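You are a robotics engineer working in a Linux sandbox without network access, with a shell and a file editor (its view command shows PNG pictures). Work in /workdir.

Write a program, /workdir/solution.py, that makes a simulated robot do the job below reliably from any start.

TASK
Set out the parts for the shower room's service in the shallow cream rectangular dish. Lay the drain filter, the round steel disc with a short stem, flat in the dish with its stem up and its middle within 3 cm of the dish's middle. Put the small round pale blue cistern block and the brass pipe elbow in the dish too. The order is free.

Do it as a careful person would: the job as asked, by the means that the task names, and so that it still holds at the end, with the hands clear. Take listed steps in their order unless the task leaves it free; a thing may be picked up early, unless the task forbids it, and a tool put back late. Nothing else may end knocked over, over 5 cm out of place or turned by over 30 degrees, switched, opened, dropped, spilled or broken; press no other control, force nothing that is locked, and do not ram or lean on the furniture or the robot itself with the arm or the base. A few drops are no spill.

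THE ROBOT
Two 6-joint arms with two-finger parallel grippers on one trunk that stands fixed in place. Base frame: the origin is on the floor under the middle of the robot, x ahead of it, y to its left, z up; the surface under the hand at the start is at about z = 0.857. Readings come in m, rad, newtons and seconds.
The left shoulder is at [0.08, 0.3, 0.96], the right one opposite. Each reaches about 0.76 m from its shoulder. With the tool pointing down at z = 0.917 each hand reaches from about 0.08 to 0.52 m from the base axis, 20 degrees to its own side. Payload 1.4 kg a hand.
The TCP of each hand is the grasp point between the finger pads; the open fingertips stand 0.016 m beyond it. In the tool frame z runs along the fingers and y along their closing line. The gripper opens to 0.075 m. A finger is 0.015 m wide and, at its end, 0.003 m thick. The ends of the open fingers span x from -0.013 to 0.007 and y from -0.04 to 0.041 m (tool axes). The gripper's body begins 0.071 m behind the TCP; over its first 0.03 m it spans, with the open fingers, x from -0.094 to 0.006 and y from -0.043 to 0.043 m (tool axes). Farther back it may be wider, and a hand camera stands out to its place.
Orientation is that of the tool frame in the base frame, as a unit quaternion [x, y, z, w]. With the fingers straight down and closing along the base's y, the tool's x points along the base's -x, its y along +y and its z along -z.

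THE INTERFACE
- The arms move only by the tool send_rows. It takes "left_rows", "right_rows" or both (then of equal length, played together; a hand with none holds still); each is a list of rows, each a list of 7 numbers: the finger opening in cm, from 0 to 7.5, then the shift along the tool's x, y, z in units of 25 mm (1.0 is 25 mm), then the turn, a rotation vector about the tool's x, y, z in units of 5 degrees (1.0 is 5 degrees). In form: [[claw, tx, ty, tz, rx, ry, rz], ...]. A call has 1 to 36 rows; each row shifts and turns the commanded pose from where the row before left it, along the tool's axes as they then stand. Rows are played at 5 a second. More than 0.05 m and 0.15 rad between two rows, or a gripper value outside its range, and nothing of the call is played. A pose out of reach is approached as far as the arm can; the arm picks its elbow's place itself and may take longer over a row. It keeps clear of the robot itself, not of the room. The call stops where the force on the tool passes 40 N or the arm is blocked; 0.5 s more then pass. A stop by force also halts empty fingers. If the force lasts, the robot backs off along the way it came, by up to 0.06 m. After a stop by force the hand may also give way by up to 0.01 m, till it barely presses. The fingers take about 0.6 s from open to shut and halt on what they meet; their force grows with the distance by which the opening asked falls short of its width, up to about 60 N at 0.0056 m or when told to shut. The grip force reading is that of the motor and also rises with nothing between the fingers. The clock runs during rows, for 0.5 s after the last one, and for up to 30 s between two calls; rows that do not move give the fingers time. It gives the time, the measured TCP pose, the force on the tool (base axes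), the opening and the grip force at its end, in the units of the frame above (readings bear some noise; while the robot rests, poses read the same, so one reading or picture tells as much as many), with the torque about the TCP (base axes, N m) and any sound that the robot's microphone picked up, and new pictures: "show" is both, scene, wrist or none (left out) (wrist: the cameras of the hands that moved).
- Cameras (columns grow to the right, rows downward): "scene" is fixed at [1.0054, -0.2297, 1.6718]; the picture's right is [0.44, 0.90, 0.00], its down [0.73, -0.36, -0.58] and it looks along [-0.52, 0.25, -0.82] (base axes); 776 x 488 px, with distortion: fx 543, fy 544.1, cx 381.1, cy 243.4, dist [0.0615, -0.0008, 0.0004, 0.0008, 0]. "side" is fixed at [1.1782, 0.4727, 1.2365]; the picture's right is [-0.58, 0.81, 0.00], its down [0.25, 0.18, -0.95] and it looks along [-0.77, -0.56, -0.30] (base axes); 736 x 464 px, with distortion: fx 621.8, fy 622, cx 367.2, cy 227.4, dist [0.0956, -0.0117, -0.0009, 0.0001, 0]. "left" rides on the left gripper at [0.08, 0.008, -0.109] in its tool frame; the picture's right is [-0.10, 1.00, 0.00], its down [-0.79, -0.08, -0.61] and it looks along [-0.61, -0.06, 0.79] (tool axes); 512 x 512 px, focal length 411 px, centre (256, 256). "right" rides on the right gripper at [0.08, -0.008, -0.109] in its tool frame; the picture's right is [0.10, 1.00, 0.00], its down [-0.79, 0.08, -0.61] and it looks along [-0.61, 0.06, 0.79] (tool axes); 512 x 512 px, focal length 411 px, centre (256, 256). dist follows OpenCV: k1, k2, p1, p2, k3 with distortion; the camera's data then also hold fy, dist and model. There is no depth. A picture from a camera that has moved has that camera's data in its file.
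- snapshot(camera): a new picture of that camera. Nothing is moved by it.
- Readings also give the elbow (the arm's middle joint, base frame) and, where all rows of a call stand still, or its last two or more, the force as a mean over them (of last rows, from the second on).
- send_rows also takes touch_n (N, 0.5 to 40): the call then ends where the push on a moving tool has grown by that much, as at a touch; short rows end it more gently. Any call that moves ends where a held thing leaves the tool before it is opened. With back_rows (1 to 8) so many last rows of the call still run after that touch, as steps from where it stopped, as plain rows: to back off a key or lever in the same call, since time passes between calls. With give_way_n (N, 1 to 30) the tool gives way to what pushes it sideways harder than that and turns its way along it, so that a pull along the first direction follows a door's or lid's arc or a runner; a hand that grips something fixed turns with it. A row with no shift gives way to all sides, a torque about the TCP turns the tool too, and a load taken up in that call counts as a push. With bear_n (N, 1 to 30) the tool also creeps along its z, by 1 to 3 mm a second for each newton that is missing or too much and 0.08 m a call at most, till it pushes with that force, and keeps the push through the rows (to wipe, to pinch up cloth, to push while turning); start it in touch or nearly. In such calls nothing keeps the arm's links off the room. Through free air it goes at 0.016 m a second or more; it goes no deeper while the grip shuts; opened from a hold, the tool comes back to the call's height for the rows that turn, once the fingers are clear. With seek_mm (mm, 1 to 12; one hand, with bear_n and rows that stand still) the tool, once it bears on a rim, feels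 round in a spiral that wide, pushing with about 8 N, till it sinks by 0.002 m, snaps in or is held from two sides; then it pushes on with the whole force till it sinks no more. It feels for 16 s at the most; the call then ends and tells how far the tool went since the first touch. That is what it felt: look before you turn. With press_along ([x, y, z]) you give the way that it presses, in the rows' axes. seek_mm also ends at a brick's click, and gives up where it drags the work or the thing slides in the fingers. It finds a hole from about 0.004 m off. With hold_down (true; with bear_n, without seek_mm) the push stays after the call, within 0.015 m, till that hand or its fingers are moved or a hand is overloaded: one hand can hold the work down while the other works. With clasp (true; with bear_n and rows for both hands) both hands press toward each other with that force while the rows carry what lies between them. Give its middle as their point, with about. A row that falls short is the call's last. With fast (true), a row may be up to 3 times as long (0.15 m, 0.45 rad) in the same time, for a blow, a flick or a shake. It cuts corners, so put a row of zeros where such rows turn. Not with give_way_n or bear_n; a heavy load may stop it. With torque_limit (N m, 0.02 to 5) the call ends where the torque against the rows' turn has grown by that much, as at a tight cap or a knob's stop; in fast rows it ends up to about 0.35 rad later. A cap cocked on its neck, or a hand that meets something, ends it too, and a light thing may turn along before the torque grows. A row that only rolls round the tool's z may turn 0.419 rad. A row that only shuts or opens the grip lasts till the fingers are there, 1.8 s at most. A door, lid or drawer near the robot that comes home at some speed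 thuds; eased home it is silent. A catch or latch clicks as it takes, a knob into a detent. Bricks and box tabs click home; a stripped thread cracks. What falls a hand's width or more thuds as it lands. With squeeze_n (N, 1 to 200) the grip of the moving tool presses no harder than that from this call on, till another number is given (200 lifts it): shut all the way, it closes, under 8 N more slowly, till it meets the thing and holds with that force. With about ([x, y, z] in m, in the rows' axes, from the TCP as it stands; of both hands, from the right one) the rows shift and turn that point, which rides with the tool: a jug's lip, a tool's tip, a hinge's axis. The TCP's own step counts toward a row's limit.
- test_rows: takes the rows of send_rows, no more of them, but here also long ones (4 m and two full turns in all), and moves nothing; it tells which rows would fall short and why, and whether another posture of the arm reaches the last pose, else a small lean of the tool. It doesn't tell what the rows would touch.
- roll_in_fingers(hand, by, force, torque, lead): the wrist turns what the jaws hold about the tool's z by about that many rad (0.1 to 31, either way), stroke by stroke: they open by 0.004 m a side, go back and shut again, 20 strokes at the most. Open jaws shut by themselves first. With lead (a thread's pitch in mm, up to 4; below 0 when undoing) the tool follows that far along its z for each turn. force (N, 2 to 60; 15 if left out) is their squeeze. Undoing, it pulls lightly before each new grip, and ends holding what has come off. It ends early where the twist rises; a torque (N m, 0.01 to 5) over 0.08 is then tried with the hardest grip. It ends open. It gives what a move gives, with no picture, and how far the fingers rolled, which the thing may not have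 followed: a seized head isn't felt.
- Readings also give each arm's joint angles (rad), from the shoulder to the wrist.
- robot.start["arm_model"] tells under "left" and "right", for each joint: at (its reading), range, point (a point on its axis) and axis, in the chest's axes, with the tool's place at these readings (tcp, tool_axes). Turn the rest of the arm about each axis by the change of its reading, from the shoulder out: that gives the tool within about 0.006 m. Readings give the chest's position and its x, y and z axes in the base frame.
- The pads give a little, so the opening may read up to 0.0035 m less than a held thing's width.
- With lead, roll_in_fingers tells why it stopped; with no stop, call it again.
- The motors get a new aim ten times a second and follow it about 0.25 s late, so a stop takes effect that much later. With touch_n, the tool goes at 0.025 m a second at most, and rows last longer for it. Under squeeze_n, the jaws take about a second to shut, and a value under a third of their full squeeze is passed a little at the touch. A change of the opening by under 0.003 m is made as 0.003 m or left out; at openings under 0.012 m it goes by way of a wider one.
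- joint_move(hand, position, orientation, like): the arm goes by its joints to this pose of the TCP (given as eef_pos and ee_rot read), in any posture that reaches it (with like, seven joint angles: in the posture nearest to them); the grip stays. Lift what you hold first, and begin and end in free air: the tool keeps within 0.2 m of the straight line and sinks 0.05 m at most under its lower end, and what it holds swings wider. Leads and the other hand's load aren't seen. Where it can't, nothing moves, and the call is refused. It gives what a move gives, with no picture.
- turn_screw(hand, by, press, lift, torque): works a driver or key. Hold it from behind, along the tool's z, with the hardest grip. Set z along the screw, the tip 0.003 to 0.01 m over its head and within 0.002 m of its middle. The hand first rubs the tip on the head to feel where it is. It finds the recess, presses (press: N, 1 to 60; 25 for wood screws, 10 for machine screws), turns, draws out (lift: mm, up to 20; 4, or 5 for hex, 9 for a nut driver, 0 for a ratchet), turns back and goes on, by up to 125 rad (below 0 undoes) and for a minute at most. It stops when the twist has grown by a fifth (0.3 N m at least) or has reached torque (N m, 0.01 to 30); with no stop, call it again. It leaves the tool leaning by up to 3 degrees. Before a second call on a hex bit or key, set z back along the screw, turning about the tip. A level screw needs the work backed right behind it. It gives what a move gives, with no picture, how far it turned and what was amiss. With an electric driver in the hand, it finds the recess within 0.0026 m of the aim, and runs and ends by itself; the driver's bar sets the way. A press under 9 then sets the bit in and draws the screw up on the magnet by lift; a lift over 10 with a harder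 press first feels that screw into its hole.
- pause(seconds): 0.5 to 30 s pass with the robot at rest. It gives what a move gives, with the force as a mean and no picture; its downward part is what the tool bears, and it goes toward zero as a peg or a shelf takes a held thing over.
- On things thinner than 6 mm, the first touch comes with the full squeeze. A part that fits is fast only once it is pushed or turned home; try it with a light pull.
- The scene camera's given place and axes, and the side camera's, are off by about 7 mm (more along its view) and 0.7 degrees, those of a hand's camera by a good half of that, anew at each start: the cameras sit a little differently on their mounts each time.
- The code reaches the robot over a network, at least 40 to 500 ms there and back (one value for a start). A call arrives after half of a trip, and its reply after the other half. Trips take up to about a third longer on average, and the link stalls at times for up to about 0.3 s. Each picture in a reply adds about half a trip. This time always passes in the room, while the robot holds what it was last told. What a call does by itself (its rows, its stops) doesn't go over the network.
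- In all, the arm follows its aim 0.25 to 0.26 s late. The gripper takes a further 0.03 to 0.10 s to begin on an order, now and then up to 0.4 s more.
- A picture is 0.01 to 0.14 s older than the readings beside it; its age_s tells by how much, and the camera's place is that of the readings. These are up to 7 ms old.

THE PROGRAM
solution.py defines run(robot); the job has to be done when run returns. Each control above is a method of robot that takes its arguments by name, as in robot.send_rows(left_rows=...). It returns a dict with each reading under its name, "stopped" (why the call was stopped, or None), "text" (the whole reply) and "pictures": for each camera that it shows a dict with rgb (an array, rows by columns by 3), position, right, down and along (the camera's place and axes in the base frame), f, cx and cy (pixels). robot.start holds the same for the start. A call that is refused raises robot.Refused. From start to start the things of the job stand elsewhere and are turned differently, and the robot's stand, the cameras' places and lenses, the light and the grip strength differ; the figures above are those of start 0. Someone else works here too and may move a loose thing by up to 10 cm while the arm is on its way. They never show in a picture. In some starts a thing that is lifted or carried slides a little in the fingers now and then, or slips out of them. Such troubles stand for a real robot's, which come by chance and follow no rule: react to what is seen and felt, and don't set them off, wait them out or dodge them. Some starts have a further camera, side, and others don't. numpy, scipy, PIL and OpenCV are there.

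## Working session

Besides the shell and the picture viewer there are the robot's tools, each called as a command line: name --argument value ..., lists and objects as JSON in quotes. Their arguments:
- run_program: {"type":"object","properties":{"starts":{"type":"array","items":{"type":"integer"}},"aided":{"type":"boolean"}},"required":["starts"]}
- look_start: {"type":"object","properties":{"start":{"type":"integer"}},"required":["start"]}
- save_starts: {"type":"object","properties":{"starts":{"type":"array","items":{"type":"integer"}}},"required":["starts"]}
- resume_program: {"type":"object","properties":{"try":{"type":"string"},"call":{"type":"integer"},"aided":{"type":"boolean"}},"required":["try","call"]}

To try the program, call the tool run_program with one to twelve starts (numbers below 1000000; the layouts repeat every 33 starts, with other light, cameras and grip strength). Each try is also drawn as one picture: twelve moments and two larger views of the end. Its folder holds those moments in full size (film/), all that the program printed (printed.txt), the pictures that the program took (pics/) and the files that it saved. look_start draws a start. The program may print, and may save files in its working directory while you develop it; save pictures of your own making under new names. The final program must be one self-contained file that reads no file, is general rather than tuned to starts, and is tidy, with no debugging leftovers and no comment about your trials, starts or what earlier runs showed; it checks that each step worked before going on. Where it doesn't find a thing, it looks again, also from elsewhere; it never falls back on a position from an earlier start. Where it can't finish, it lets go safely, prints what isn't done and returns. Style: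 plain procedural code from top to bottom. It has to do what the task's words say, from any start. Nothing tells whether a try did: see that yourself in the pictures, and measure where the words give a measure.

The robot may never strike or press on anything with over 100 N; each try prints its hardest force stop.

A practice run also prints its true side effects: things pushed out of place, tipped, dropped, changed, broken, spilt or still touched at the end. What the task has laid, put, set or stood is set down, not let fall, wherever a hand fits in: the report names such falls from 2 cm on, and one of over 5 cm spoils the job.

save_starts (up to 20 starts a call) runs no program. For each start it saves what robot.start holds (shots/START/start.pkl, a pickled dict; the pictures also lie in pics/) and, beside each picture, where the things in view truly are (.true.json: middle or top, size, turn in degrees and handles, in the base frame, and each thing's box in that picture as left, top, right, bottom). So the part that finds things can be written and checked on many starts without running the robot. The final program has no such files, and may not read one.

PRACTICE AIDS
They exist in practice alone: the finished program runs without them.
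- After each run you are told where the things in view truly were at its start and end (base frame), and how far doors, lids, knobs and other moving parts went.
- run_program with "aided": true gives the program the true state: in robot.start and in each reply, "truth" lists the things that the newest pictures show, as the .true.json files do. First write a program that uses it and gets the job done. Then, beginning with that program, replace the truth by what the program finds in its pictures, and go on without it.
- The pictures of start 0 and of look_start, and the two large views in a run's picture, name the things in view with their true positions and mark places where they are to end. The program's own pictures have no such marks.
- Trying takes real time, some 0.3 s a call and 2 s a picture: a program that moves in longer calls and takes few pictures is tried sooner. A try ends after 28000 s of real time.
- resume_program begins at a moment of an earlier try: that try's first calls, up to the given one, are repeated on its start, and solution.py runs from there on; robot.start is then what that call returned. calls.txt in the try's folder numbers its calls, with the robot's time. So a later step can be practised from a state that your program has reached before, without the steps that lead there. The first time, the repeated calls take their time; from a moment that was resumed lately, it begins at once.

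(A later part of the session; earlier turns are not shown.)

View /workdir/view/a.png

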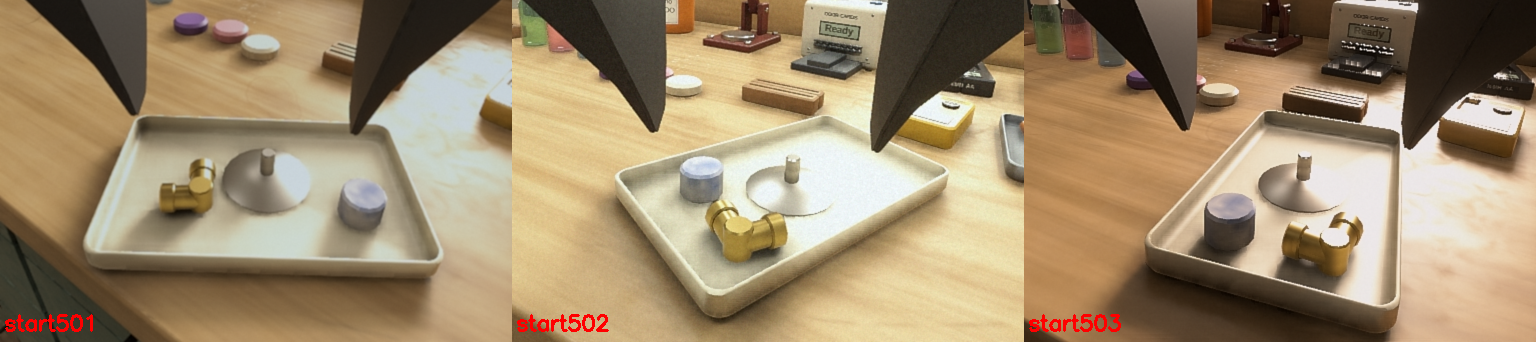

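View /workdir/view/b.png

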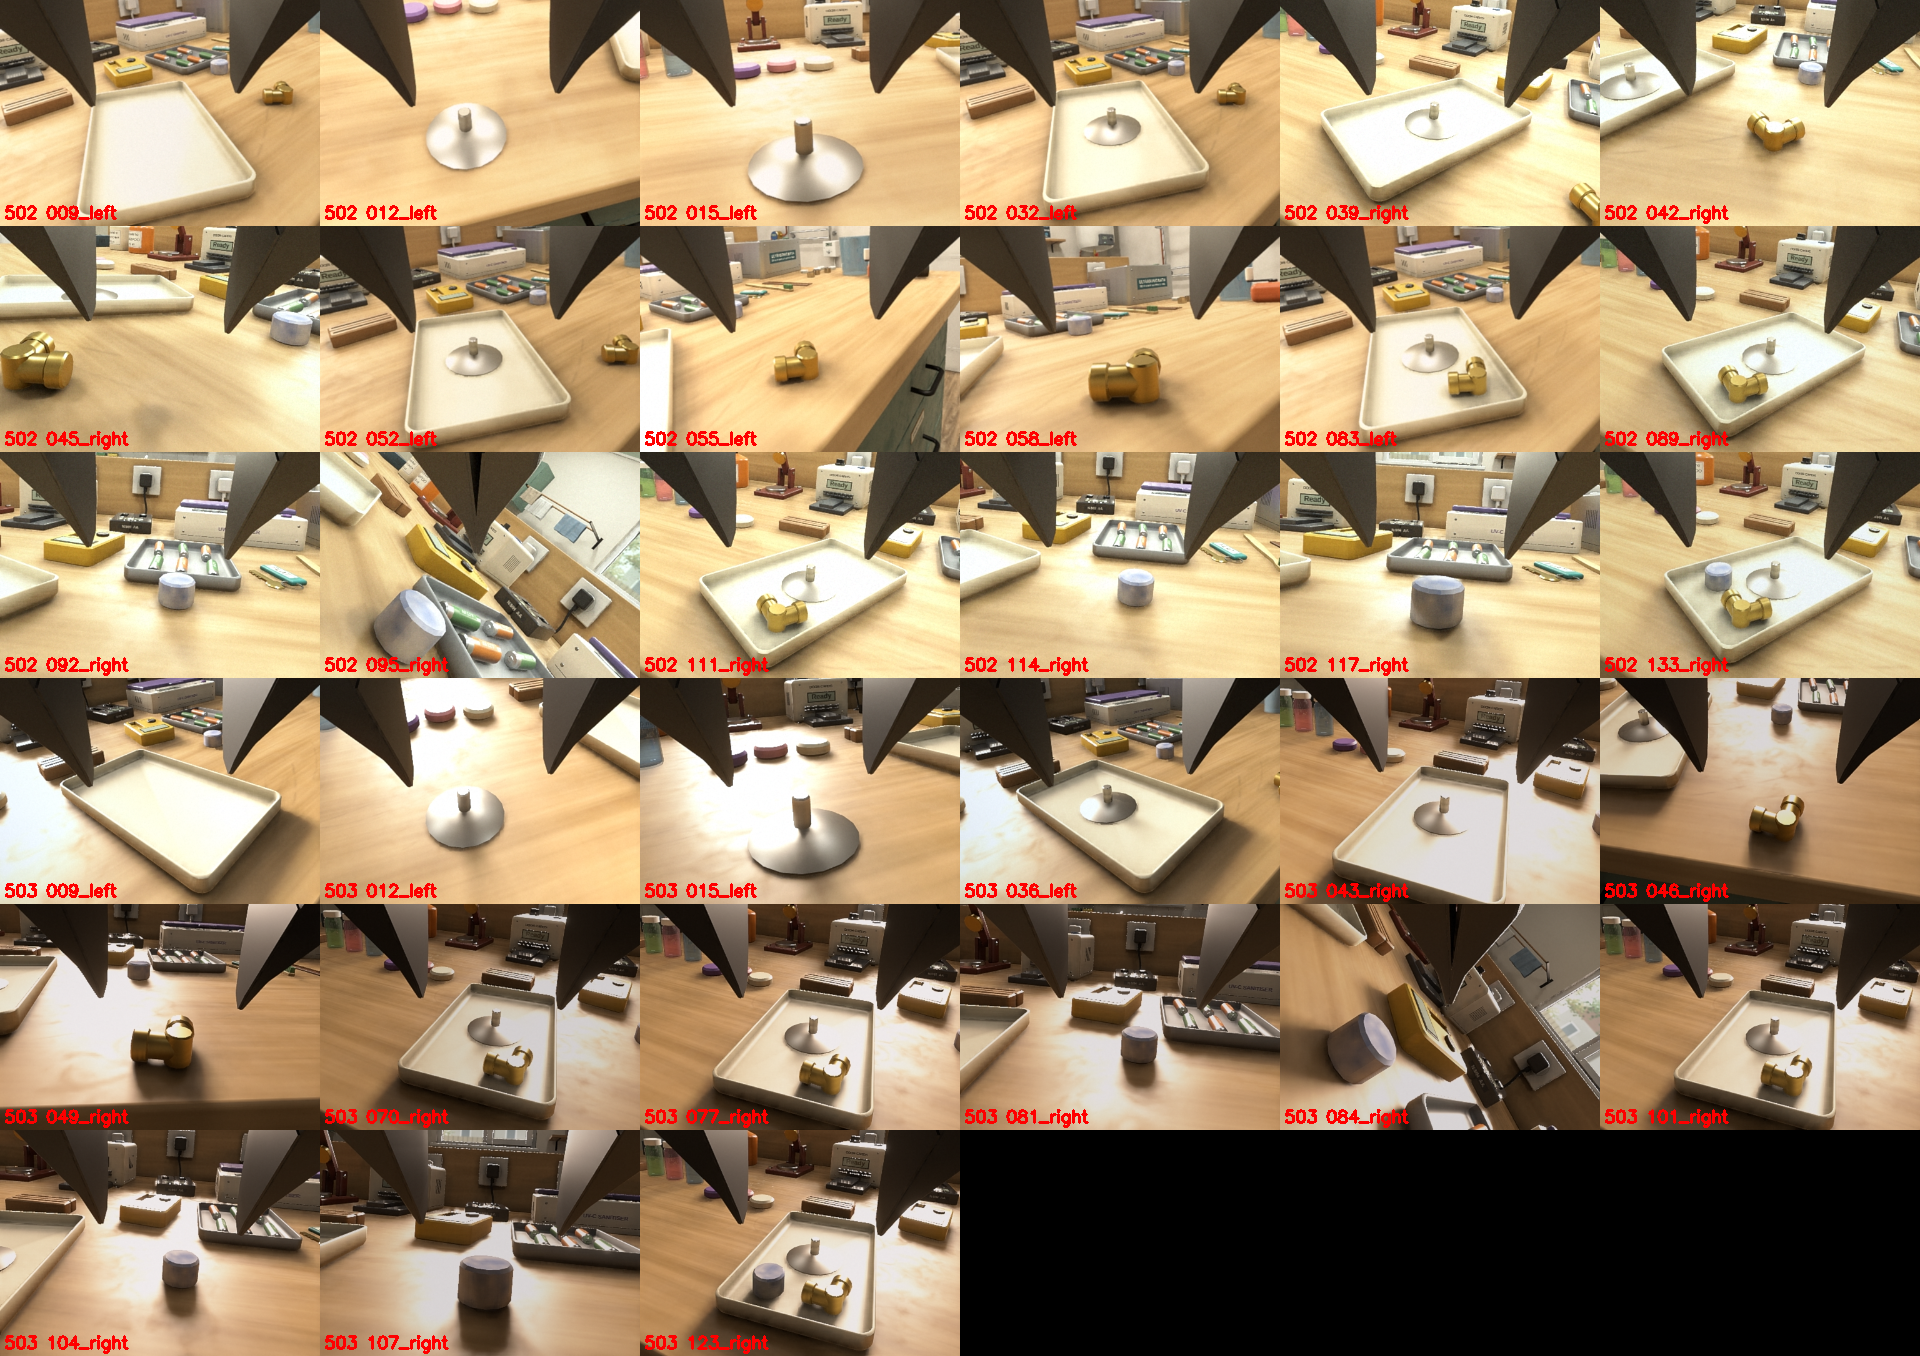

